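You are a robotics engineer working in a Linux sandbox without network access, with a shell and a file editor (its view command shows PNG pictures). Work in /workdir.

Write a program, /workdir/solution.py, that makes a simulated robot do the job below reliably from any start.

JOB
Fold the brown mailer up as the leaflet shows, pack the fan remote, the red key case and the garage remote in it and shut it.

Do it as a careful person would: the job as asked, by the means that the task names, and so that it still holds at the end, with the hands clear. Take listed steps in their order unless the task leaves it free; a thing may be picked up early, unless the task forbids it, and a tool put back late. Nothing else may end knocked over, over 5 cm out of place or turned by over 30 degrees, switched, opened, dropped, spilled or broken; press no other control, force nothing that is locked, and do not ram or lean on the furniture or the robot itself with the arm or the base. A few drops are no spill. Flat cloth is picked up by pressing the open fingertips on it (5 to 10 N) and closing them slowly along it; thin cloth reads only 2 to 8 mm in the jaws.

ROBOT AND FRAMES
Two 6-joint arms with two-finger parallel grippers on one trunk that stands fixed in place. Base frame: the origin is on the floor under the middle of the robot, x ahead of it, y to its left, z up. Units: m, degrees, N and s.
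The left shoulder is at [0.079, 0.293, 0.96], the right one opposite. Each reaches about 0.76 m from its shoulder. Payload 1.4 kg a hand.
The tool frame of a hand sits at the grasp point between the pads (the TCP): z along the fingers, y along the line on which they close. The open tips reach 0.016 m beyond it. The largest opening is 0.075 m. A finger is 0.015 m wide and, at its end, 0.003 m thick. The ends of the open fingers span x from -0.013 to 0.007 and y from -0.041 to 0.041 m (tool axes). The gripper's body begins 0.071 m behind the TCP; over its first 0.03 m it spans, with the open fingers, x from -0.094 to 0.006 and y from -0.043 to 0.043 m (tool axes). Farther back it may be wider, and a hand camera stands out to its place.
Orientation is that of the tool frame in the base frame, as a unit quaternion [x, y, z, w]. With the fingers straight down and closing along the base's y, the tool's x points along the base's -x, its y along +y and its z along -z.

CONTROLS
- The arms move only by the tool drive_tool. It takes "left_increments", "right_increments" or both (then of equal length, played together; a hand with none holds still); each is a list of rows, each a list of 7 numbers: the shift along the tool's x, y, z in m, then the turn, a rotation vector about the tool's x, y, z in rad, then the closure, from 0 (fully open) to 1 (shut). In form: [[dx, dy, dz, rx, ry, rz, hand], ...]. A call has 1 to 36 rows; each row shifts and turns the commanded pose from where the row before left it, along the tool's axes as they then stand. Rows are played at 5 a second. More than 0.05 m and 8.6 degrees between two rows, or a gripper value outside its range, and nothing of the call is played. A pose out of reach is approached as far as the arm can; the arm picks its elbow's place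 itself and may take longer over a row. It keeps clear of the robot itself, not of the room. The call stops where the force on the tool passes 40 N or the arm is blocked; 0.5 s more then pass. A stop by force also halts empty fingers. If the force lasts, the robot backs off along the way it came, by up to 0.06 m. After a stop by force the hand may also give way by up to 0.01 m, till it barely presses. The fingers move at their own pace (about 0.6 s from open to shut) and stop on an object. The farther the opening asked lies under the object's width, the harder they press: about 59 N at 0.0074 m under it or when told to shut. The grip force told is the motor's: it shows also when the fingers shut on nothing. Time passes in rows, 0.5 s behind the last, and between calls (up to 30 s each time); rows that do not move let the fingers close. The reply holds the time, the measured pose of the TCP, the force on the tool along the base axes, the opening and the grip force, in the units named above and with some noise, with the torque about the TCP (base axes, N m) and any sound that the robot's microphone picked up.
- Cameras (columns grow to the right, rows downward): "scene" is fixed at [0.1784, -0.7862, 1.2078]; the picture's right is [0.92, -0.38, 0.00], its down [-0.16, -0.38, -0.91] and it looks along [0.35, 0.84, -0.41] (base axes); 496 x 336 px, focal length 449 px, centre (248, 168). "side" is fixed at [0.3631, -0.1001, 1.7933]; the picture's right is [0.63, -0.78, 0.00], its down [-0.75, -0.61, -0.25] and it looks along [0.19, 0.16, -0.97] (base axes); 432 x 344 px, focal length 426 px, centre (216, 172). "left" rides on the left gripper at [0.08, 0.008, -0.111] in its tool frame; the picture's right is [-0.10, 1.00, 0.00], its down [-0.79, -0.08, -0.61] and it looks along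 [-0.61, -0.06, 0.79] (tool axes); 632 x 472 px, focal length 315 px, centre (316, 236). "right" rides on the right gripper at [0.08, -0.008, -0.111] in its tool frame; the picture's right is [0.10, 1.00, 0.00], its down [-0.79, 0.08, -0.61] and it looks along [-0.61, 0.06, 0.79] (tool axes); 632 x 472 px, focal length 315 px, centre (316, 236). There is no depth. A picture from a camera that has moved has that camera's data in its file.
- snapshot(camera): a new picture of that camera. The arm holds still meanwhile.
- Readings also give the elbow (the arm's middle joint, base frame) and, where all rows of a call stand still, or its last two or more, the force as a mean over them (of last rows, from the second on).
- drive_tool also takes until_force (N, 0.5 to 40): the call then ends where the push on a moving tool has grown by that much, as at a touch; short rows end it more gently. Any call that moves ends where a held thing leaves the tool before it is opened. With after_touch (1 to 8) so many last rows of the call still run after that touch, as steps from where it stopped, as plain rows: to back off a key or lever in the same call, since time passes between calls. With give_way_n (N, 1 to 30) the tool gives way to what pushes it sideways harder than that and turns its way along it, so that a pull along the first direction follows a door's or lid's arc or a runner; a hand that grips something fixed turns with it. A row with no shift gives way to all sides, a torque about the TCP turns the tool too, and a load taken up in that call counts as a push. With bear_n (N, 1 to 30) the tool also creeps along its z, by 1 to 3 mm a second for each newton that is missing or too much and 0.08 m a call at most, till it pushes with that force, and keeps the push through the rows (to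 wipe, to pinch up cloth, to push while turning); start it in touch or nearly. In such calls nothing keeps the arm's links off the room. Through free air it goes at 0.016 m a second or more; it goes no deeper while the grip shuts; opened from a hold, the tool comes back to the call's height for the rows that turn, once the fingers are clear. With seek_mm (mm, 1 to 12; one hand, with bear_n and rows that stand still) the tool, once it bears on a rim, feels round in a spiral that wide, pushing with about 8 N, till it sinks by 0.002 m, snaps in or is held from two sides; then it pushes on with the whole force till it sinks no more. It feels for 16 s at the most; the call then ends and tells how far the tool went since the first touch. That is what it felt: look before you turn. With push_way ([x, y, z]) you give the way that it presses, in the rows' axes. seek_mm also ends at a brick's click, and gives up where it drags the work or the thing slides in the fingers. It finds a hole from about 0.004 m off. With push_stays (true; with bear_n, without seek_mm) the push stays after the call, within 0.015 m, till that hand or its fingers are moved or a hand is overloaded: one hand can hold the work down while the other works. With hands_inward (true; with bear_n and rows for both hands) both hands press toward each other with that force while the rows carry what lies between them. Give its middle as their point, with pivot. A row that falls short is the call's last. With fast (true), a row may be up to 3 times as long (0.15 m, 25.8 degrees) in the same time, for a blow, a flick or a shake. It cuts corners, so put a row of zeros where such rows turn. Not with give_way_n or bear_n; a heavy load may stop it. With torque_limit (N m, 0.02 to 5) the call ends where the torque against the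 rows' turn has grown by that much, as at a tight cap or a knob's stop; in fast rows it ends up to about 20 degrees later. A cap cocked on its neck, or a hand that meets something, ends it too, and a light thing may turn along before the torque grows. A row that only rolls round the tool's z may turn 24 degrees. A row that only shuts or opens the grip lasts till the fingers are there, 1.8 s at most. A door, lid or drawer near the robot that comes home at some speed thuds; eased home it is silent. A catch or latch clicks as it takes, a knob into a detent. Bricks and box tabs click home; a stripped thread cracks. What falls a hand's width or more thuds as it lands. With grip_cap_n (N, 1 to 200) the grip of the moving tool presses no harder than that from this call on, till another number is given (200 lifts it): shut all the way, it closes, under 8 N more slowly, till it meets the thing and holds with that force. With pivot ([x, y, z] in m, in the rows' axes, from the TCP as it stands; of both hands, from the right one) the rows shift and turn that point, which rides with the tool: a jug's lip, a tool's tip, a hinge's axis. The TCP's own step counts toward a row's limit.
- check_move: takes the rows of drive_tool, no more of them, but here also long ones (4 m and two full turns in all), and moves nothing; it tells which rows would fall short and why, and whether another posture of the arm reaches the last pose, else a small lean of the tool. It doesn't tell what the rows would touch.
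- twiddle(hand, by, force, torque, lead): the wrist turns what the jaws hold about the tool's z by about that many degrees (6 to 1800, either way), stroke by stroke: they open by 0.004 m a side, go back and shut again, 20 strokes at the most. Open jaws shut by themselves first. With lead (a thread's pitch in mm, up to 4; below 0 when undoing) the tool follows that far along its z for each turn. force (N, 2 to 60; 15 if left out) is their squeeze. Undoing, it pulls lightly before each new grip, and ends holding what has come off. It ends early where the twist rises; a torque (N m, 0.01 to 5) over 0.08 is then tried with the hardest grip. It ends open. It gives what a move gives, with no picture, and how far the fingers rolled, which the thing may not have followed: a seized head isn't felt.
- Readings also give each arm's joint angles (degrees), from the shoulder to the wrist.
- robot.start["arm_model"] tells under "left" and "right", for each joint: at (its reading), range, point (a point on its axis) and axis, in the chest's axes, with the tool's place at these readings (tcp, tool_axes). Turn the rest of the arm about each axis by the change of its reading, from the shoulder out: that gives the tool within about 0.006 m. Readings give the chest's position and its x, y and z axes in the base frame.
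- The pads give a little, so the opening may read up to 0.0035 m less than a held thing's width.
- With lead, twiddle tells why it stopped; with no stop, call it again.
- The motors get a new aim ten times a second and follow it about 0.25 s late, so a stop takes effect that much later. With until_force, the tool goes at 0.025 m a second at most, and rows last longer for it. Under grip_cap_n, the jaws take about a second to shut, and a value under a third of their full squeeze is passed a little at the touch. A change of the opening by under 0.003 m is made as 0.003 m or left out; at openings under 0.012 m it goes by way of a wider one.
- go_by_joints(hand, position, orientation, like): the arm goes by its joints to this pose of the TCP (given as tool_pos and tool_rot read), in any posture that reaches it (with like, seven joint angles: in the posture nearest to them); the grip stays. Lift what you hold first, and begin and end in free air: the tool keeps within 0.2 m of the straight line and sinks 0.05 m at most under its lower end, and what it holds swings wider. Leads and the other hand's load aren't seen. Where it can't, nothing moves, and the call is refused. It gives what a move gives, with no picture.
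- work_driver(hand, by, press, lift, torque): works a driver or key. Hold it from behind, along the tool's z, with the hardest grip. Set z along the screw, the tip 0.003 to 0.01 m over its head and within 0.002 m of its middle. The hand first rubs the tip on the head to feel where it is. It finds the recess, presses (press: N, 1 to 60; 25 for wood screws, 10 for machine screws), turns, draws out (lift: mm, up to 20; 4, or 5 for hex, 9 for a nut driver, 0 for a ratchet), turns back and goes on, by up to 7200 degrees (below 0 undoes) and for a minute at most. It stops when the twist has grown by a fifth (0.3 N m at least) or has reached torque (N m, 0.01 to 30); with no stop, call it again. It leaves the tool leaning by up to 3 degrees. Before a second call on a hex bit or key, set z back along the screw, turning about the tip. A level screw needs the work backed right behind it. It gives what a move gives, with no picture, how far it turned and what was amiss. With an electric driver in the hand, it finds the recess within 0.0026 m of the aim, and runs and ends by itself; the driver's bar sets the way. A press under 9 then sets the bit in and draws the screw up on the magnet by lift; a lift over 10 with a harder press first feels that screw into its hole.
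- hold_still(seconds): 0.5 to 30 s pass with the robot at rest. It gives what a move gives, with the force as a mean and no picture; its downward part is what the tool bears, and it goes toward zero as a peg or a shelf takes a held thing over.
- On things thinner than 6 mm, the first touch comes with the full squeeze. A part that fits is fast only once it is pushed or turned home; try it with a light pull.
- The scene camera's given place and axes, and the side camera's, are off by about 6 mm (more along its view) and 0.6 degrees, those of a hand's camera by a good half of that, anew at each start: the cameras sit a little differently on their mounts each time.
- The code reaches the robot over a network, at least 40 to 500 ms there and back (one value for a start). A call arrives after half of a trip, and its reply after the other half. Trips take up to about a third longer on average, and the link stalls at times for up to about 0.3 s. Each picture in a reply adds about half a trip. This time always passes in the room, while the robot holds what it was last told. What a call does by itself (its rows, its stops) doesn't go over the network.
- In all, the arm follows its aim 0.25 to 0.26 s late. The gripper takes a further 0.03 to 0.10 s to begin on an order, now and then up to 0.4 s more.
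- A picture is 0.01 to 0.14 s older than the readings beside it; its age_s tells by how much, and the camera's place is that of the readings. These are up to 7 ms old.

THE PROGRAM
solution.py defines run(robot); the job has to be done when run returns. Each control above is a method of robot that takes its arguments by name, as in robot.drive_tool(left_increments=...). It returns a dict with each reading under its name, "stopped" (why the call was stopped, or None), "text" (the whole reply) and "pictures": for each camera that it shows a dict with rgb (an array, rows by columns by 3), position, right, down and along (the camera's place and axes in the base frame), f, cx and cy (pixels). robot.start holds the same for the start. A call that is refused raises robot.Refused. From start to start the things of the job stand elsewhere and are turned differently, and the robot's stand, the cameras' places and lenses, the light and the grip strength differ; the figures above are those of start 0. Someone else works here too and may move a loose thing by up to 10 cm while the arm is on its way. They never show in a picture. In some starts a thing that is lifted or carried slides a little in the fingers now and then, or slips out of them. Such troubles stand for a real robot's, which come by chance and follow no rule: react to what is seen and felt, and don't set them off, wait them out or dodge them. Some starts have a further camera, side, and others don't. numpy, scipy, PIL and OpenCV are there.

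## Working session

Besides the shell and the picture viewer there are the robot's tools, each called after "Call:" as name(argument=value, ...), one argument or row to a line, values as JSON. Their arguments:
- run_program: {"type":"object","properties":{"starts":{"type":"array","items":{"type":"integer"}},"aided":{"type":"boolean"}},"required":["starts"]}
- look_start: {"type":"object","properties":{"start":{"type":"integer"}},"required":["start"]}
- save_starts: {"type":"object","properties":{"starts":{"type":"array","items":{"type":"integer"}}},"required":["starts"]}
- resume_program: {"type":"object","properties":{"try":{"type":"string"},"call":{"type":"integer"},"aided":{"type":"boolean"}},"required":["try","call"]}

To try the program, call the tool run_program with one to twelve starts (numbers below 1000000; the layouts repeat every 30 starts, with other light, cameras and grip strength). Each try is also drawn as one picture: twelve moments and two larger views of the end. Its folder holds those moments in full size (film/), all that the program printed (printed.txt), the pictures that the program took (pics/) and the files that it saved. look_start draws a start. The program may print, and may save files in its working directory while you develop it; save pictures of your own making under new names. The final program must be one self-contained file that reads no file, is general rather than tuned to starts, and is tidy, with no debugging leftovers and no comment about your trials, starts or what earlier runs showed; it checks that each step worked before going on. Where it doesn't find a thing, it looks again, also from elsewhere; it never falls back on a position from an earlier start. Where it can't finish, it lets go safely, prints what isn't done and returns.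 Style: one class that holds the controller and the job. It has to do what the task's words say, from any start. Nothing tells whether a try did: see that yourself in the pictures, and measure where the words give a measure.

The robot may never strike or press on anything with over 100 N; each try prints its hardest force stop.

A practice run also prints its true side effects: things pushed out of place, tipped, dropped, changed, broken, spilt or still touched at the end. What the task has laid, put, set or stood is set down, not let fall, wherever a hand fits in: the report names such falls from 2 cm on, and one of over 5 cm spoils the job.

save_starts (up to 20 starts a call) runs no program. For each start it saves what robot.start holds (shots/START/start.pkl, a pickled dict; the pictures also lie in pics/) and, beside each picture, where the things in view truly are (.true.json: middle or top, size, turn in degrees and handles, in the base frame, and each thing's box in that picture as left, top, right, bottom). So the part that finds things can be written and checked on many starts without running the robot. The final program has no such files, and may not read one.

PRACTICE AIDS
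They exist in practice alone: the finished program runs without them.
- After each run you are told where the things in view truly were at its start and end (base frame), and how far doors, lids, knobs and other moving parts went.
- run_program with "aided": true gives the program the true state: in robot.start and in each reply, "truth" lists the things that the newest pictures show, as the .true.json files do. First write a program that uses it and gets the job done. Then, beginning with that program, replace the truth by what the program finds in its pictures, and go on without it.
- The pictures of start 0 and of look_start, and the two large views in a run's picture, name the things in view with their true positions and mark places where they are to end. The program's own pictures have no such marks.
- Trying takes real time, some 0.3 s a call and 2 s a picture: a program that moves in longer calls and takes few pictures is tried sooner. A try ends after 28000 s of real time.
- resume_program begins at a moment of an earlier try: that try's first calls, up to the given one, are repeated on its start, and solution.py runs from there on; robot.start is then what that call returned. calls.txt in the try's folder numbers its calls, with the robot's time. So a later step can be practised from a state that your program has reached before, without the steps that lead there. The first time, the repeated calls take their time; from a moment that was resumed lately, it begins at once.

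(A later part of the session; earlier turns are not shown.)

Call:
run_program(
  starts=[3,12,22,0,5,13,1,2],
  aided=true,
)

```text
start 3: the program ran to its end; ended at 1318 s after 745 calls; force stops 0; side effects: none; picture: runs/097_start3/film.png
truly, at the start (base frame, m): brown mailer middle [0.422, -0.046, 0.741], turned -88.0 degrees; fan remote middle [0.529, 0.18, 0.748], turned -78.0 degrees; brown mailer inside top [0.426, -0.046, 0.743], turned -88.0 degrees; red key case middle [0.342, -0.4, 0.748], turned 69.0 degrees; garage remote middle [0.316, 0.246, 0.748], turned 164.0 degrees; brown mailer right front ear middle [0.337, -0.165, 0.741], turned to -0.0 degrees (shut 90.0, open 0.0); brown mailer front wall middle [0.332, -0.049, 0.741], turned to 0.0 degrees (shut 90.0, open 0.0); brown mailer left front ear middle [0.328, 0.067, 0.741], turned to -0.0 degrees (shut 90.0, open 0.0); brown mailer right outer wall middle [0.427, -0.171, 0.741], turned to -0.0 degrees (shut 90.0, open 0.0); brown mailer right wall top middle [0.428, -0.206, 0.741], turned to 0.0 degrees (shut 90.0, open 0.0); brown mailer left wall top middle [0.416, 0.114, 0.741], turned to 0.0 degrees (shut 90.0, open 0.0); brown mailer left outer wall middle [0.417, 0.079, 0.741], turned to -0.0 degrees (shut 90.0, open 0.0); brown mailer left inner wall middle [0.415, 0.148, 0.741], turned to 0.0 degrees (shut 90.0, open 0.0); brown mailer right inner wall middle [0.429, -0.24, 0.741], turned to 0.0 degrees (shut 90.0, open 0.0); brown mailer right back ear middle [0.515, -0.159, 0.741], turned to 0.0 degrees (shut 90.0, open 0.0); brown mailer back wall middle [0.513, -0.042, 0.741], turned to -0.0 degrees (shut 90.0, open 0.0)
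truly, at the end (base frame, m): brown mailer middle [0.407, -0.024, 0.741], turned -91.0 degrees; fan remote middle [0.4, 0.037, 0.751], turned -89.0 degrees; brown mailer inside top [0.411, -0.024, 0.743], turned -91.0 degrees; red key case middle [0.397, -0.077, 0.751], turned 85.0 degrees; garage remote middle [0.42, -0.015, 0.751], turned -93.0 degrees; brown mailer right lid wing middle [0.467, -0.131, 0.863], turned to -1.3 degrees (shut 90.0, open 0.0); brown mailer right wall top middle [0.405, -0.114, 0.805], turned to 74.9 degrees (shut 90.0, open 0.0); brown mailer right outer wall middle [0.405, -0.117, 0.773], turned to 89.7 degrees (shut 90.0, open 0.0); brown mailer right inner wall middle [0.405, -0.11, 0.775], turned to 104.3 degrees (shut 90.0, open 0.0); brown mailer left lid wing middle [0.448, 0.061, 0.863], turned to 81.5 degrees (shut 90.0, open 0.0); brown mailer left wall top middle [0.409, 0.066, 0.805], turned to 81.6 degrees (shut 90.0, open 0.0); brown mailer left front ear middle [0.376, 0.067, 0.772], turned to 89.5 degrees (shut 90.0, open 0.0); brown mailer left outer wall middle [0.41, 0.07, 0.773], turned to 89.6 degrees (shut 90.0, open 0.0); brown mailer left inner wall middle [0.409, 0.062, 0.774], turned to 97.6 degrees (shut 90.0, open 0.0); brown mailer tuck flap middle [0.473, -0.026, 0.947], turned to -1.1 degrees (shut 90.0, open 0.0); brown mailer lid middle [0.469, -0.025, 0.862], turned to -1.4 degrees (shut 90.0, open 0.0)
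truly, parts that move: brown mailer right front ear turns from 90 (shut) to 0 (open) degrees: -0 at the start, -0 to 159.1 on the way, 89.5 at the end; brown mailer front wall turns from 90 (shut) to 0 (open) degrees: 0 at the start, 0 to 104.7 on the way, 89.4 at the end; brown mailer left front ear turns from 90 (shut) to 0 (open) degrees: -0 at the start, -0 to 172 on the way, 89.5 at the end; brown mailer right outer wall turns from 90 (shut) to 0 (open) degrees: -0 at the start, -0.1 to 94.9 on the way, 89.7 at the end; brown mailer right wall top turns from 90 (shut) to 0 (open) degrees: 0 at the start, -3.3 to 82.6 on the way, 74.9 at the end; brown mailer left wall top turns from 90 (shut) to 0 (open) degrees: 0 at the start, -1.2 to 81.7 on the way, 81.6 at the end; brown mailer left outer wall turns from 90 (shut) to 0 (open) degrees: -0 at the start, -0.2 to 96.1 on the way, 89.6 at the end; brown mailer left inner wall turns from 90 (shut) to 0 (open) degrees: 0 at the start, 0 to 136.5 on the way, 97.6 at the end
until lift_back:2 lift_front:2 raise_side1:2 roll_side-1:3 crease_wing1:4 | last [('crease_wing', 1)]

start 12: the program ran to its end; ended at 1168 s after 599 calls; force stops 0; side effects: none; picture: runs/097_start12/film.png
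truly, at the start (base frame, m): brown mailer middle [0.441, -0.063, 0.741], turned -179.0 degrees; fan remote middle [0.345, 0.188, 0.748], turned 146.0 degrees; brown mailer inside top [0.441, -0.067, 0.743], turned -179.0 degrees; red key case middle [0.285, -0.38, 0.748], turned -51.0 degrees; garage remote middle [0.392, 0.319, 0.748], turned -47.0 degrees; brown mailer right back ear middle [0.327, -0.155, 0.741], turned to 0.0 degrees (shut 90.0, open 0.0); brown mailer right wall top middle [0.281, -0.067, 0.741], turned to 0.0 degrees (shut 90.0, open 0.0); brown mailer right outer wall middle [0.316, -0.066, 0.741], turned to -0.0 degrees (shut 90.0, open 0.0); brown mailer right inner wall middle [0.247, -0.067, 0.741], turned to 0.0 degrees (shut 90.0, open 0.0); brown mailer right lid wing middle [0.34, -0.245, 0.741], turned to 0.0 degrees (shut 90.0, open 0.0); brown mailer right front ear middle [0.323, 0.024, 0.741], turned to -0.0 degrees (shut 90.0, open 0.0); brown mailer back wall middle [0.443, -0.153, 0.741], turned to -0.0 degrees (shut 90.0, open 0.0); brown mailer lid middle [0.446, -0.242, 0.741], turned to -0.0 degrees (shut 90.0, open 0.0); brown mailer front wall middle [0.439, 0.027, 0.741], turned to 0.0 degrees (shut 90.0, open 0.0); brown mailer tuck flap middle [0.448, -0.327, 0.741], turned to -0.0 degrees (shut 90.0, open 0.0); brown mailer left back ear middle [0.56, -0.149, 0.741], turned to 0.0 degrees (shut 90.0, open 0.0)
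truly, at the end (base frame, m): brown mailer middle [0.408, -0.008, 0.742], turned -87.0 degrees; fan remote middle [0.279, 0.191, 0.748], turned 150.0 degrees; brown mailer inside top [0.412, -0.008, 0.743], turned -87.0 degrees; red key case middle [0.285, -0.38, 0.748], turned -51.0 degrees; garage remote middle [0.392, 0.319, 0.748], turned -47.0 degrees; brown mailer right inner wall middle [0.417, -0.201, 0.75], turned to 16.1 degrees (shut 90.0, open 0.0); brown mailer right front ear middle [0.352, -0.097, 0.781], turned to 96.6 degrees (shut 90.0, open 0.0); brown mailer left inner wall middle [0.399, 0.186, 0.742], turned to 0.2 degrees (shut 90.0, open 0.0); brown mailer right wall top middle [0.415, -0.167, 0.742], turned to -1.3 degrees (shut 90.0, open 0.0); brown mailer left front ear middle [0.344, 0.074, 0.781], turned to 100.9 degrees (shut 90.0, open 0.0); brown mailer left wall top middle [0.401, 0.152, 0.742], turned to -0.2 degrees (shut 90.0, open 0.0); brown mailer right outer wall middle [0.414, -0.133, 0.742], turned to 0.1 degrees (shut 90.0, open 0.0); brown mailer left outer wall middle [0.402, 0.117, 0.742], turned to 0.0 degrees (shut 90.0, open 0.0); brown mailer right back ear middle [0.471, -0.093, 0.781], turned to 93.3 degrees (shut 90.0, open 0.0); brown mailer left back ear middle [0.462, 0.084, 0.782], turned to 90.6 degrees (shut 90.0, open 0.0); brown mailer left lid wing middle [0.541, 0.104, 0.833], turned to -0.0 degrees (shut 90.0, open 0.0)
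truly, parts that move: brown mailer right back ear turns from 90 (shut) to 0 (open) degrees: 0 at the start, -0.1 to 159.1 on the way, 93.3 at the end; brown mailer right wall top turns from 90 (shut) to 0 (open) degrees: 0 at the start, -1.8 to 0.5 on the way, -1.3 at the end; brown mailer right outer wall turns from 90 (shut) to 0 (open) degrees: -0 at the start, -0.2 to 0.2 on the way, 0.1 at the end; brown mailer right inner wall turns from 90 (shut) to 0 (open) degrees: 0 at the start, 0 to 41.6 on the way, 16.1 at the end; brown mailer right lid wing turns from 90 (shut) to 0 (open) degrees: 0 at the start, 0 to 7.1 on the way, 1.2 at the end; brown mailer right front ear turns from 90 (shut) to 0 (open) degrees: -0 at the start, -0 to 164.8 on the way, 96.6 at the end; brown mailer back wall turns from 90 (shut) to 0 (open) degrees: -0 at the start, -0 to 113.5 on the way, 49.5 at the end; brown mailer lid turns from 90 (shut) to 0 (open) degrees: -0 at the start, -1.3 to -0 on the way, -0.3 at the end
until drag:4 lift_back:3 lift_front:2 lift_side-1:3 lift_side1:7 | last [('lift_side', 1)]

start 22: the program ran to its end; ended at 913 s after 629 calls; force stops 0; side effects: none; picture: runs/097_start22/film.png
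truly, at the start (base frame, m): brown mailer middle [0.387, -0.089, 0.741], turned -38.0 degrees; fan remote middle [0.509, 0.263, 0.748], turned -73.0 degrees; brown mailer inside top [0.389, -0.085, 0.743], turned -38.0 degrees; red key case middle [0.531, -0.324, 0.748], turned -44.0 degrees; garage remote middle [0.368, 0.348, 0.748], turned 141.0 degrees; brown mailer front wall middle [0.331, -0.16, 0.741], turned to 0.0 degrees (shut 90.0, open 0.0); brown mailer left front ear middle [0.24, -0.087, 0.741], turned to -0.0 degrees (shut 90.0, open 0.0); brown mailer left lid wing middle [0.415, 0.118, 0.741], turned to 0.0 degrees (shut 90.0, open 0.0); brown mailer left outer wall middle [0.288, -0.012, 0.741], turned to -0.0 degrees (shut 90.0, open 0.0); brown mailer right front ear middle [0.424, -0.23, 0.741], turned to -0.0 degrees (shut 90.0, open 0.0); brown mailer left wall top middle [0.261, 0.01, 0.741], turned to -0.0 degrees (shut 90.0, open 0.0); brown mailer left back ear middle [0.35, 0.053, 0.741], turned to 0.0 degrees (shut 90.0, open 0.0); brown mailer back wall middle [0.443, -0.017, 0.741], turned to -0.0 degrees (shut 90.0, open 0.0); brown mailer right outer wall middle [0.485, -0.166, 0.741], turned to -0.0 degrees (shut 90.0, open 0.0); brown mailer left inner wall middle [0.234, 0.031, 0.741], turned to -0.0 degrees (shut 90.0, open 0.0); brown mailer tuck flap middle [0.55, 0.12, 0.741], turned to -0.0 degrees (shut 90.0, open 0.0)
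truly, at the end (base frame, m): brown mailer middle [0.417, -0.005, 0.741], turned -87.0 degrees; fan remote middle [0.424, 0.048, 0.751], turned -86.0 degrees; brown mailer inside top [0.421, -0.005, 0.743], turned -87.0 degrees; red key case middle [0.425, -0.056, 0.751], turned -86.0 degrees; garage remote middle [0.368, 0.348, 0.748], turned 141.0 degrees; brown mailer left lid wing middle [0.47, 0.103, 0.863], turned to 0.0 degrees (shut 90.0, open 0.0); brown mailer right lid wing middle [0.479, -0.108, 0.863], turned to 0.9 degrees (shut 90.0, open 0.0); brown mailer right wall top middle [0.421, -0.095, 0.805], turned to 79.4 degrees (shut 90.0, open 0.0); brown mailer left wall top middle [0.413, 0.085, 0.805], turned to 80.4 degrees (shut 90.0, open 0.0); brown mailer right outer wall middle [0.421, -0.099, 0.773], turned to 89.7 degrees (shut 90.0, open 0.0); brown mailer left outer wall middle [0.412, 0.088, 0.773], turned to 89.6 degrees (shut 90.0, open 0.0); brown mailer right inner wall middle [0.421, -0.092, 0.775], turned to 99.9 degrees (shut 90.0, open 0.0); brown mailer left inner wall middle [0.413, 0.081, 0.775], turned to 98.8 degrees (shut 90.0, open 0.0); brown mailer tuck flap middle [0.475, -0.003, 0.947], turned to -1.2 degrees (shut 90.0, open 0.0); brown mailer front wall middle [0.358, -0.008, 0.773], turned to 90.2 degrees (shut 90.0, open 0.0); brown mailer lid middle [0.475, -0.003, 0.862], turned to 0.1 degrees (shut 90.0, open 0.0)
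truly, parts that move: brown mailer front wall turns from 90 (shut) to 0 (open) degrees: 0 at the start, 0 to 104.2 on the way, 90.2 at the end; brown mailer left front ear turns from 90 (shut) to 0 (open) degrees: -0 at the start, -0 to 168.5 on the way, 89.5 at the end; brown mailer left lid wing turns from 90 (shut) to 0 (open) degrees: 0 at the start, 0 to 0 on the way, 0 at the end; brown mailer left outer wall turns from 90 (shut) to 0 (open) degrees: -0 at the start, -0.1 to 95.9 on the way, 89.6 at the end; brown mailer right front ear turns from 90 (shut) to 0 (open) degrees: -0 at the start, -0 to 155.7 on the way, 89.5 at the end; brown mailer left wall top turns from 90 (shut) to 0 (open) degrees: -0 at the start, -1.3 to 80.5 on the way, 80.4 at the end; brown mailer left back ear turns from 90 (shut) to 0 (open) degrees: 0 at the start, 0 to 147.9 on the way, 89.5 at the end; brown mailer back wall turns from 90 (shut) to 0 (open) degrees: -0 at the start, -0 to 111.8 on the way, 90.4 at the end
until drag:3 lift_back:2 lift_front:2 packgar:4 | last [('pack', 'garage remote')]

start 0: the program ran to its end; ended at 1072 s after 691 calls; force stops 0; side effects: none; picture: runs/097_start0/film.png
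truly, at the start (base frame, m): brown mailer middle [0.464, 0.022, 0.741], turned -70.0 degrees; fan remote middle [0.676, 0.229, 0.748], turned -110.0 degrees; brown mailer inside top [0.467, 0.024, 0.743], turned -70.0 degrees; red key case middle [0.539, -0.32, 0.748], turned 126.0 degrees; garage remote middle [0.455, 0.303, 0.748], turned 173.0 degrees; brown mailer left wall top middle [0.41, 0.173, 0.741], turned to 0.0 degrees (shut 90.0, open 0.0); brown mailer left inner wall middle [0.398, 0.205, 0.741], turned to 0.0 degrees (shut 90.0, open 0.0); brown mailer left front ear middle [0.34, 0.101, 0.741], turned to -0.0 degrees (shut 90.0, open 0.0); brown mailer left outer wall middle [0.421, 0.14, 0.741], turned to -0.0 degrees (shut 90.0, open 0.0); brown mailer left back ear middle [0.508, 0.162, 0.741], turned to 0.0 degrees (shut 90.0, open 0.0); brown mailer front wall middle [0.379, -0.008, 0.741], turned to 0.0 degrees (shut 90.0, open 0.0); brown mailer back wall middle [0.549, 0.053, 0.741], turned to -0.0 degrees (shut 90.0, open 0.0); brown mailer right front ear middle [0.419, -0.117, 0.741], turned to -0.0 degrees (shut 90.0, open 0.0); brown mailer left lid wing middle [0.597, 0.183, 0.741], turned to 0.0 degrees (shut 90.0, open 0.0); brown mailer lid middle [0.633, 0.083, 0.741], turned to -0.0 degrees (shut 90.0, open 0.0); brown mailer right outer wall middle [0.506, -0.095, 0.741], turned to -0.0 degrees (shut 90.0, open 0.0)
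truly, at the end (base frame, m): brown mailer middle [0.409, -0.022, 0.741], turned -90.0 degrees; fan remote middle [0.415, 0.037, 0.751], turned -91.0 degrees; brown mailer inside top [0.413, -0.022, 0.743], turned -90.0 degrees; red key case middle [0.416, -0.073, 0.751], turned 91.0 degrees; garage remote middle [0.419, -0.012, 0.751], turned -91.0 degrees; brown mailer right lid wing middle [0.469, -0.127, 0.863], turned to 1.2 degrees (shut 90.0, open 0.0); brown mailer right wall top middle [0.409, -0.112, 0.805], turned to 74.1 degrees (shut 90.0, open 0.0); brown mailer right outer wall middle [0.409, -0.115, 0.773], turned to 89.8 degrees (shut 90.0, open 0.0); brown mailer right inner wall middle [0.409, -0.108, 0.775], turned to 105.0 degrees (shut 90.0, open 0.0); brown mailer left lid wing middle [0.446, 0.062, 0.863], turned to 86.3 degrees (shut 90.0, open 0.0); brown mailer left wall top middle [0.409, 0.069, 0.805], turned to 89.0 degrees (shut 90.0, open 0.0); brown mailer left front ear middle [0.376, 0.068, 0.772], turned to 89.5 degrees (shut 90.0, open 0.0); brown mailer left outer wall middle [0.409, 0.072, 0.773], turned to 89.6 degrees (shut 90.0, open 0.0); brown mailer left inner wall middle [0.409, 0.065, 0.774], turned to 90.4 degrees (shut 90.0, open 0.0); brown mailer tuck flap middle [0.472, -0.022, 0.947], turned to -1.0 degrees (shut 90.0, open 0.0); brown mailer lid middle [0.47, -0.022, 0.862], turned to -0.5 degrees (shut 90.0, open 0.0)
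truly, parts that move: brown mailer left wall top turns from 90 (shut) to 0 (open) degrees: 0 at the start, -1.1 to 98.3 on the way, 89 at the end; brown mailer left inner wall turns from 90 (shut) to 0 (open) degrees: 0 at the start, 0 to 107.9 on the way, 90.4 at the end; brown mailer left front ear turns from 90 (shut) to 0 (open) degrees: -0 at the start, -0 to 168.6 on the way, 89.5 at the end; brown mailer left outer wall turns from 90 (shut) to 0 (open) degrees: -0 at the start, -0.1 to 94.4 on the way, 89.6 at the end; brown mailer left back ear turns from 90 (shut) to 0 (open) degrees: 0 at the start, 0 to 147.2 on the way, 89.5 at the end; brown mailer front wall turns from 90 (shut) to 0 (open) degrees: 0 at the start, -0.1 to 103 on the way, 89.3 at the end; brown mailer back wall turns from 90 (shut) to 0 (open) degrees: -0 at the start, -0 to 113 on the way, 89.3 at the end; brown mailer right front ear turns from 90 (shut) to 0 (open) degrees: -0 at the start, -0 to 160.8 on the way, 89.7 at the end
until lift_back:2 lift_front:2 packgar:2 crease_wing1:4 | last [('crease_wing', 1)]

start 5: the program ran to its end; ended at 865 s after 522 calls; force stops 0; side effects: none; picture: runs/097_start5/film.png
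truly, at the start (base frame, m): brown mailer middle [0.387, -0.088, 0.741], turned -112.0 degrees; fan remote middle [0.568, 0.229, 0.748], turned -137.0 degrees; brown mailer inside top [0.391, -0.09, 0.743], turned -112.0 degrees; red key case middle [0.405, -0.42, 0.748], turned -159.0 degrees; garage remote middle [0.333, 0.183, 0.748], turned -112.0 degrees; brown mailer right outer wall middle [0.34, -0.204, 0.741], turned to -0.0 degrees (shut 90.0, open 0.0); brown mailer right wall top middle [0.327, -0.236, 0.741], turned to 0.0 degrees (shut 90.0, open 0.0); brown mailer left front ear middle [0.349, 0.053, 0.741], turned to -0.0 degrees (shut 90.0, open 0.0); brown mailer right inner wall middle [0.314, -0.268, 0.741], turned to 0.0 degrees (shut 90.0, open 0.0); brown mailer right front ear middle [0.261, -0.162, 0.741], turned to -0.0 degrees (shut 90.0, open 0.0); brown mailer right back ear middle [0.426, -0.23, 0.741], turned to 0.0 degrees (shut 90.0, open 0.0); brown mailer left wall top middle [0.448, 0.06, 0.741], turned to 0.0 degrees (shut 90.0, open 0.0); brown mailer left outer wall middle [0.435, 0.027, 0.741], turned to -0.0 degrees (shut 90.0, open 0.0); brown mailer left inner wall middle [0.461, 0.091, 0.741], turned to 0.0 degrees (shut 90.0, open 0.0); brown mailer front wall middle [0.304, -0.054, 0.741], turned to 0.0 degrees (shut 90.0, open 0.0); brown mailer back wall middle [0.471, -0.123, 0.741], turned to -0.0 degrees (shut 90.0, open 0.0)
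truly, at the end (base frame, m): brown mailer middle [0.361, 0.014, 0.741], turned -108.0 degrees; fan remote middle [0.568, 0.229, 0.748], turned -137.0 degrees; brown mailer inside top [0.365, 0.013, 0.743], turned -108.0 degrees; red key case middle [0.405, -0.42, 0.748], turned -159.0 degrees; garage remote middle [0.481, 0.307, 0.748], turned -88.0 degrees; brown mailer left inner wall middle [0.407, 0.156, 0.824], turned to 20.5 degrees (shut 90.0, open 0.0); brown mailer right inner wall middle [0.318, -0.12, 0.827], turned to 28.2 degrees (shut 90.0, open 0.0); brown mailer left wall top middle [0.403, 0.144, 0.792], turned to 1.1 degrees (shut 90.0, open 0.0); brown mailer right wall top middle [0.32, -0.114, 0.794], turned to 1.3 degrees (shut 90.0, open 0.0); brown mailer right lid wing middle [0.447, -0.124, 0.844], turned to -1.1 degrees (shut 90.0, open 0.0); brown mailer left front ear middle [0.338, 0.115, 0.781], turned to 93.0 degrees (shut 90.0, open 0.0); brown mailer left outer wall middle [0.396, 0.123, 0.766], turned to 49.7 degrees (shut 90.0, open 0.0); brown mailer right outer wall middle [0.327, -0.093, 0.766], turned to 51.7 degrees (shut 90.0, open 0.0); brown mailer right back ear middle [0.384, -0.087, 0.781], turned to 91.6 degrees (shut 90.0, open 0.0); brown mailer left back ear middle [0.44, 0.084, 0.781], turned to 89.0 degrees (shut 90.0, open 0.0); brown mailer right front ear middle [0.284, -0.055, 0.781], turned to 90.2 degrees (shut 90.0, open 0.0)
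truly, parts that move: brown mailer right outer wall turns from 90 (shut) to 0 (open) degrees: -0 at the start, -0.3 to 95.7 on the way, 51.7 at the end; brown mailer right wall top turns from 90 (shut) to 0 (open) degrees: 0 at the start, -3.9 to 13.8 on the way, 1.3 at the end; brown mailer left front ear turns from 90 (shut) to 0 (open) degrees: -0 at the start, -0 to 169.6 on the way, 93 at the end; brown mailer right inner wall turns from 90 (shut) to 0 (open) degrees: 0 at the start, -5.5 to 56.3 on the way, 28.2 at the end; brown mailer right front ear turns from 90 (shut) to 0 (open) degrees: -0 at the start, -0 to 155 on the way, 90.2 at the end; brown mailer right back ear turns from 90 (shut) to 0 (open) degrees: 0 at the start, -0.7 to 157 on the way, 91.6 at the end; brown mailer left wall top turns from 90 (shut) to 0 (open) degrees: 0 at the start, -0.9 to 8 on the way, 1.1 at the end; brown mailer left outer wall turns from 90 (shut) to 0 (open) degrees: -0 at the start, -0.1 to 99.7 on the way, 49.7 at the end
until lift_back:2 lift_front:2 raise_side1:2 roll_side-1:4 | last [('roll_side', -1)]

start 13: the program ran to its end; ended at 1490 s after 781 calls; force stops 0; side effects: none; picture: runs/097_start13/film.png
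truly, at the start (base frame, m): brown mailer middle [0.449, -0.037, 0.741], turned 131.0 degrees; fan remote middle [0.635, 0.268, 0.748], turned -66.0 degrees; brown mailer inside top [0.446, -0.04, 0.743], turned 131.0 degrees; red key case middle [0.5, -0.407, 0.748], turned -155.0 degrees; garage remote middle [0.418, 0.197, 0.748], turned 172.0 degrees; brown mailer lid middle [0.314, -0.155, 0.741], turned to -0.0 degrees (shut 90.0, open 0.0); brown mailer back wall middle [0.381, -0.097, 0.741], turned to -0.0 degrees (shut 90.0, open 0.0); brown mailer right lid wing middle [0.244, -0.076, 0.741], turned to -0.0 degrees (shut 90.0, open 0.0); brown mailer right back ear middle [0.306, -0.008, 0.741], turned to 0.0 degrees (shut 90.0, open 0.0); brown mailer right inner wall middle [0.322, 0.109, 0.741], turned to 0.0 degrees (shut 90.0, open 0.0); brown mailer tuck flap middle [0.25, -0.211, 0.741], turned to -0.0 degrees (shut 90.0, open 0.0); brown mailer right wall top middle [0.344, 0.083, 0.741], turned to 0.0 degrees (shut 90.0, open 0.0); brown mailer left lid wing middle [0.383, -0.235, 0.741], turned to 0.0 degrees (shut 90.0, open 0.0); brown mailer right outer wall middle [0.367, 0.057, 0.741], turned to -0.0 degrees (shut 90.0, open 0.0); brown mailer left back ear middle [0.459, -0.183, 0.741], turned to 0.0 degrees (shut 90.0, open 0.0); brown mailer right front ear middle [0.44, 0.109, 0.741], turned to -0.0 degrees (shut 90.0, open 0.0)
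truly, at the end (base frame, m): brown mailer middle [0.421, -0.022, 0.741], turned -91.0 degrees; fan remote middle [0.424, 0.04, 0.751], turned -91.0 degrees; brown mailer inside top [0.425, -0.023, 0.743], turned -91.0 degrees; red key case middle [0.424, -0.073, 0.751], turned -91.0 degrees; garage remote middle [0.433, -0.011, 0.751], turned -90.0 degrees; brown mailer right lid wing middle [0.479, -0.129, 0.863], turned to 0.6 degrees (shut 90.0, open 0.0); brown mailer right wall top middle [0.419, -0.113, 0.805], turned to 77.7 degrees (shut 90.0, open 0.0); brown mailer right outer wall middle [0.419, -0.116, 0.773], turned to 89.7 degrees (shut 90.0, open 0.0); brown mailer right inner wall middle [0.42, -0.109, 0.775], turned to 101.5 degrees (shut 90.0, open 0.0); brown mailer left lid wing middle [0.459, 0.06, 0.863], turned to 87.0 degrees (shut 90.0, open 0.0); brown mailer left wall top middle [0.422, 0.068, 0.805], turned to 82.5 degrees (shut 90.0, open 0.0); brown mailer left outer wall middle [0.422, 0.071, 0.773], turned to 89.6 degrees (shut 90.0, open 0.0); brown mailer left inner wall middle [0.422, 0.064, 0.774], turned to 96.8 degrees (shut 90.0, open 0.0); brown mailer tuck flap middle [0.482, -0.023, 0.947], turned to -1.0 degrees (shut 90.0, open 0.0); brown mailer front wall middle [0.361, -0.022, 0.773], turned to 89.4 degrees (shut 90.0, open 0.0); brown mailer lid middle [0.481, -0.023, 0.862], turned to -0.3 degrees (shut 90.0, open 0.0)
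truly, parts that move: brown mailer lid turns from 90 (shut) to 0 (open) degrees: -0 at the start, -2.9 to 1.5 on the way, -0.3 at the end; brown mailer back wall turns from 90 (shut) to 0 (open) degrees: -0 at the start, -0 to 108.3 on the way, 89.6 at the end; brown mailer right lid wing turns from 90 (shut) to 0 (open) degrees: -0 at the start, -3 to 1.5 on the way, 0.6 at the end; brown mailer right back ear turns from 90 (shut) to 0 (open) degrees: 0 at the start, 0 to 166.1 on the way, 89.5 at the end; brown mailer right inner wall turns from 90 (shut) to 0 (open) degrees: 0 at the start, 0 to 134.5 on the way, 101.5 at the end; brown mailer tuck flap turns from 90 (shut) to 0 (open) degrees: -0 at the start, -1.2 to 0.6 on the way, -1 at the end; brown mailer right wall top turns from 90 (shut) to 0 (open) degrees: 0 at the start, -1.8 to 84.8 on the way, 77.7 at the end; brown mailer left lid wing turns from 90 (shut) to 0 (open) degrees: 0 at the start, -0.5 to 146.3 on the way, 87 at the end
until put_asidegar:2 drag:6 lift_back:2 crease_wing1:4 | last [('shift',)]

start 1: the program ran to its end; ended at 1192 s after 684 calls; force stops 0; side effects: none; picture: runs/097_start1/film.png
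truly, at the start (base frame, m): brown mailer middle [0.377, -0.056, 0.741], turned -107.0 degrees; fan remote middle [0.597, 0.233, 0.748], turned 32.0 degrees; brown mailer inside top [0.381, -0.057, 0.743], turned -107.0 degrees; red key case middle [0.495, -0.349, 0.748], turned 28.0 degrees; garage remote middle [0.407, 0.297, 0.748], turned -54.0 degrees; brown mailer right front ear middle [0.258, -0.142, 0.741], turned to -0.0 degrees (shut 90.0, open 0.0); brown mailer right outer wall middle [0.341, -0.176, 0.741], turned to -0.0 degrees (shut 90.0, open 0.0); brown mailer right wall top middle [0.332, -0.209, 0.741], turned to 0.0 degrees (shut 90.0, open 0.0); brown mailer front wall middle [0.291, -0.03, 0.741], turned to 0.0 degrees (shut 90.0, open 0.0); brown mailer right inner wall middle [0.322, -0.242, 0.741], turned to 0.0 degrees (shut 90.0, open 0.0); brown mailer right back ear middle [0.429, -0.193, 0.741], turned to 0.0 degrees (shut 90.0, open 0.0); brown mailer back wall middle [0.464, -0.082, 0.741], turned to -0.0 degrees (shut 90.0, open 0.0); brown mailer left front ear middle [0.325, 0.081, 0.741], turned to -0.0 degrees (shut 90.0, open 0.0); brown mailer left outer wall middle [0.413, 0.064, 0.741], turned to -0.0 degrees (shut 90.0, open 0.0); brown mailer right lid wing middle [0.52, -0.208, 0.741], turned to 0.0 degrees (shut 90.0, open 0.0); brown mailer lid middle [0.549, -0.107, 0.741], turned to -0.0 degrees (shut 90.0, open 0.0)
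truly, at the end (base frame, m): brown mailer middle [0.411, -0.027, 0.741], turned -87.0 degrees; fan remote middle [0.415, 0.034, 0.751], turned 91.0 degrees; brown mailer inside top [0.415, -0.027, 0.743], turned -87.0 degrees; red key case middle [0.419, -0.077, 0.751], turned 93.0 degrees; garage remote middle [0.422, -0.017, 0.751], turned -86.0 degrees; brown mailer right lid wing middle [0.476, -0.129, 0.863], turned to 1.2 degrees (shut 90.0, open 0.0); brown mailer right wall top middle [0.416, -0.117, 0.805], turned to 74.3 degrees (shut 90.0, open 0.0); brown mailer right outer wall middle [0.417, -0.12, 0.773], turned to 89.8 degrees (shut 90.0, open 0.0); brown mailer left lid wing middle [0.464, 0.082, 0.863], turned to 1.4 degrees (shut 90.0, open 0.0); brown mailer right inner wall middle [0.416, -0.113, 0.775], turned to 104.8 degrees (shut 90.0, open 0.0); brown mailer left wall top middle [0.406, 0.063, 0.805], turned to 88.7 degrees (shut 90.0, open 0.0); brown mailer left outer wall middle [0.406, 0.066, 0.773], turned to 89.6 degrees (shut 90.0, open 0.0); brown mailer left inner wall middle [0.407, 0.059, 0.774], turned to 90.7 degrees (shut 90.0, open 0.0); brown mailer tuck flap middle [0.471, -0.024, 0.947], turned to -1.2 degrees (shut 90.0, open 0.0); brown mailer front wall middle [0.352, -0.03, 0.773], turned to 89.1 degrees (shut 90.0, open 0.0); brown mailer lid middle [0.471, -0.024, 0.862], turned to 0.8 degrees (shut 90.0, open 0.0)
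truly, parts that move: brown mailer right front ear turns from 90 (shut) to 0 (open) degrees: -0 at the start, -0 to 161.7 on the way, 89.5 at the end; brown mailer right outer wall turns from 90 (shut) to 0 (open) degrees: -0 at the start, -0.1 to 94.9 on the way, 89.8 at the end; brown mailer right wall top turns from 90 (shut) to 0 (open) degrees: 0 at the start, -1.3 to 80.8 on the way, 74.3 at the end; brown mailer front wall turns from 90 (shut) to 0 (open) degrees: 0 at the start, 0 to 103.9 on the way, 89.1 at the end; brown mailer right inner wall turns from 90 (shut) to 0 (open) degrees: 0 at the start, 0 to 136.7 on the way, 104.8 at the end; brown mailer right back ear turns from 90 (shut) to 0 (open) degrees: 0 at the start, -0.3 to 152.6 on the way, 89.5 at the end; brown mailer back wall turns from 90 (shut) to 0 (open) degrees: -0 at the start, -0 to 111.7 on the way, 89.3 at the end; brown mailer left front ear turns from 90 (shut) to 0 (open) degrees: -0 at the start, -0 to 171.9 on the way, 89.5 at the end
until lift_back:2 lift_front:2 packfan:2 crease_wing1:4 | last [('crease_wing', 1)]

start 2: the program ran to its end; ended at 1233 s after 791 calls; force stops 1, the hardest at 40 N; side effects: none; picture: runs/097_start2/film.png
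truly, at the start (base frame, m): brown mailer middle [0.418, 0.037, 0.741], turned -116.0 degrees; fan remote middle [0.595, 0.36, 0.748], turned 66.0 degrees; brown mailer inside top [0.421, 0.035, 0.743], turned -116.0 degrees; red key case middle [0.55, -0.234, 0.748], turned 81.0 degrees; garage remote middle [0.407, 0.302, 0.748], turned 24.0 degrees; brown mailer left front ear middle [0.388, 0.181, 0.741], turned to -0.0 degrees (shut 90.0, open 0.0); herb garden deck middle [0.4, -0.545, 0.755], turned -90.0 degrees; brown mailer left inner wall middle [0.502, 0.212, 0.741], turned to 0.0 degrees (shut 90.0, open 0.0); brown mailer left wall top middle [0.487, 0.181, 0.741], turned to 0.0 degrees (shut 90.0, open 0.0); brown mailer left outer wall middle [0.472, 0.15, 0.741], turned to -0.0 degrees (shut 90.0, open 0.0); pod dome middle [0.51, -0.43, 0.756], turned -90.0 degrees; brown mailer front wall middle [0.336, 0.076, 0.741], turned to 0.0 degrees (shut 90.0, open 0.0); pod dome middle [0.51, -0.502, 0.756], turned -90.0 degrees; brown mailer left back ear middle [0.548, 0.103, 0.741], turned to 0.0 degrees (shut 90.0, open 0.0); pod dome middle [0.582, -0.43, 0.756], turned -90.0 degrees; brown mailer right inner wall middle [0.333, -0.138, 0.741], turned to 0.0 degrees (shut 90.0, open 0.0)
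truly, at the end (base frame, m): brown mailer middle [0.397, -0.011, 0.741], turned -91.0 degrees; fan remote middle [0.407, 0.044, 0.751], turned 87.0 degrees; brown mailer inside top [0.401, -0.011, 0.743], turned -91.0 degrees; red key case middle [0.406, -0.065, 0.751], turned 90.0 degrees; garage remote middle [0.412, -0.006, 0.751], turned 90.0 degrees; brown mailer right lid wing middle [0.429, -0.096, 0.862], turned to 85.1 degrees (shut 90.0, open 0.0); brown mailer right wall top middle [0.395, -0.102, 0.805], turned to 84.5 degrees (shut 90.0, open 0.0); brown mailer left lid wing middle [0.433, 0.069, 0.862], turned to 91.2 degrees (shut 90.0, open 0.0); brown mailer left wall top middle [0.399, 0.079, 0.806], turned to 73.4 degrees (shut 90.0, open 0.0); brown mailer right outer wall middle [0.395, -0.105, 0.773], turned to 89.6 degrees (shut 90.0, open 0.0); brown mailer right inner wall middle [0.395, -0.098, 0.774], turned to 94.8 degrees (shut 90.0, open 0.0); brown mailer left outer wall middle [0.399, 0.082, 0.773], turned to 89.8 degrees (shut 90.0, open 0.0); brown mailer left inner wall middle [0.399, 0.075, 0.775], turned to 105.7 degrees (shut 90.0, open 0.0); brown mailer tuck flap middle [0.452, -0.013, 0.947], turned to -0.8 degrees (shut 90.0, open 0.0); brown mailer lid middle [0.454, -0.013, 0.862], turned to 0.9 degrees (shut 90.0, open 0.0); brown mailer front wall middle [0.338, -0.01, 0.773], turned to 90.0 degrees (shut 90.0, open 0.0)
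truly, parts that move: brown mailer left front ear turns from 90 (shut) to 0 (open) degrees: -0 at the start, -0 to 168.2 on the way, 89.8 at the end; brown mailer left inner wall turns from 90 (shut) to 0 (open) degrees: 0 at the start, 0 to 134.4 on the way, 105.7 at the end; brown mailer left wall top turns from 90 (shut) to 0 (open) degrees: 0 at the start, -1.5 to 82.8 on the way, 73.4 at the end; brown mailer left outer wall turns from 90 (shut) to 0 (open) degrees: -0 at the start, -0.1 to 95.3 on the way, 89.8 at the end; brown mailer front wall turns from 90 (shut) to 0 (open) degrees: 0 at the start, -0.1 to 104.5 on the way, 90 at the end; brown mailer left back ear turns from 90 (shut) to 0 (open) degrees: 0 at the start, 0 to 153 on the way, 89.6 at the end; brown mailer right inner wall turns from 90 (shut) to 0 (open) degrees: 0 at the start, 0 to 135.1 on the way, 94.8 at the end; brown mailer right front ear turns from 90 (shut) to 0 (open) degrees: -0 at the start, -0 to 162.2 on the way, 89.5 at the end
until drag:2 lift_back:2 crease_flap:4 | last [('shift',)]
```

```bash
cd /workdir && ls && wc -l core.py see.py prep.py job.py rig.py && cat sm.sh tr.sh && ls runs | tail -12
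```

```text
__pycache__
bench.py
build.py
chk.py
col.py
colstat.py
colstat2.py
core.py
crop.py
design.py
dev.py
dev2.py
dev_whole.py
ed.py
fit0.py
fit1.py
fit2.py
fit3.py
fitcol.py
job.py
job_old1.py
job_v2.py
kin.py
latchstat.py
log.pkl
logs.py
mont.py
old
pics
pinchstat.py
plot.py
pm.py
prep.py
prim.py
reach.py
rig.py
runs
s1.py
see.py
shots
sm.sh
solution.py
start0
steps.py
t1.py
t_cmd.py
t_dry1.py
t_dry2.py
t_edge.py
t_find.py
t_inbox.py
t_item.py
t_lay.py
t_look.py
t_maps.py
t_one.py
t_pad.py
t_park.py
t_pick.py
t_range.py
t_range2.py
t_track.py
top.py
tr.sh
v
zoom.py
  403 core.py
  317 see.py
  323 prep.py
  583 job.py
  131 rig.py
 1757 total
#!/bin/bash
# sm.sh run_start from to : one line per step (last look) + troubles
W=400 /workdir/tr.sh $1 $2 $3 | awk '/^==/{if(h)print h" =>"l; h=$2" "$3" "($4=="call"?"":$4); l=""; next} /^ [0-9]+ \[[0-9]+\] t/{sub(/^ [0-9]+ \[[0-9]+\] t[0-9]+/,""); sub(/\| err.*/,""); l=l $0; next} /^[a-z_]+:/{l=l" !"substr($0,index($0,":")+1,45)} /click/{l=l" CLICK"} END{if(h!~/^end/)print h" =>"l}' | cut -c1-${W:-190}
#!/bin/bash
# tr.sh run_start from to  (marks)
awk -v a="${2:-00}" -v b="${3:-99}" '/^== [0-9]/{m=$2} (m+0>=a+0 && m+0<=b+0)' /workdir/runs/${1%_*}_start${1#*_}/trace.txt | sed -E 's/ other\[[^]]*\]//; s/ tilt 0$//; s/ real [0-9]+//; s/\. +/ /g; s/\.\]/]/g; s/\[ +/[/g; s/  +/ /g; s/ t [0-9.]+$//' | cut -c1-${W:-200}
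095_start22
095_start3
095_start5
096_start5
097_start0
097_start1
097_start12
097_start13
097_start2
097_start22
097_start3
097_start5
```

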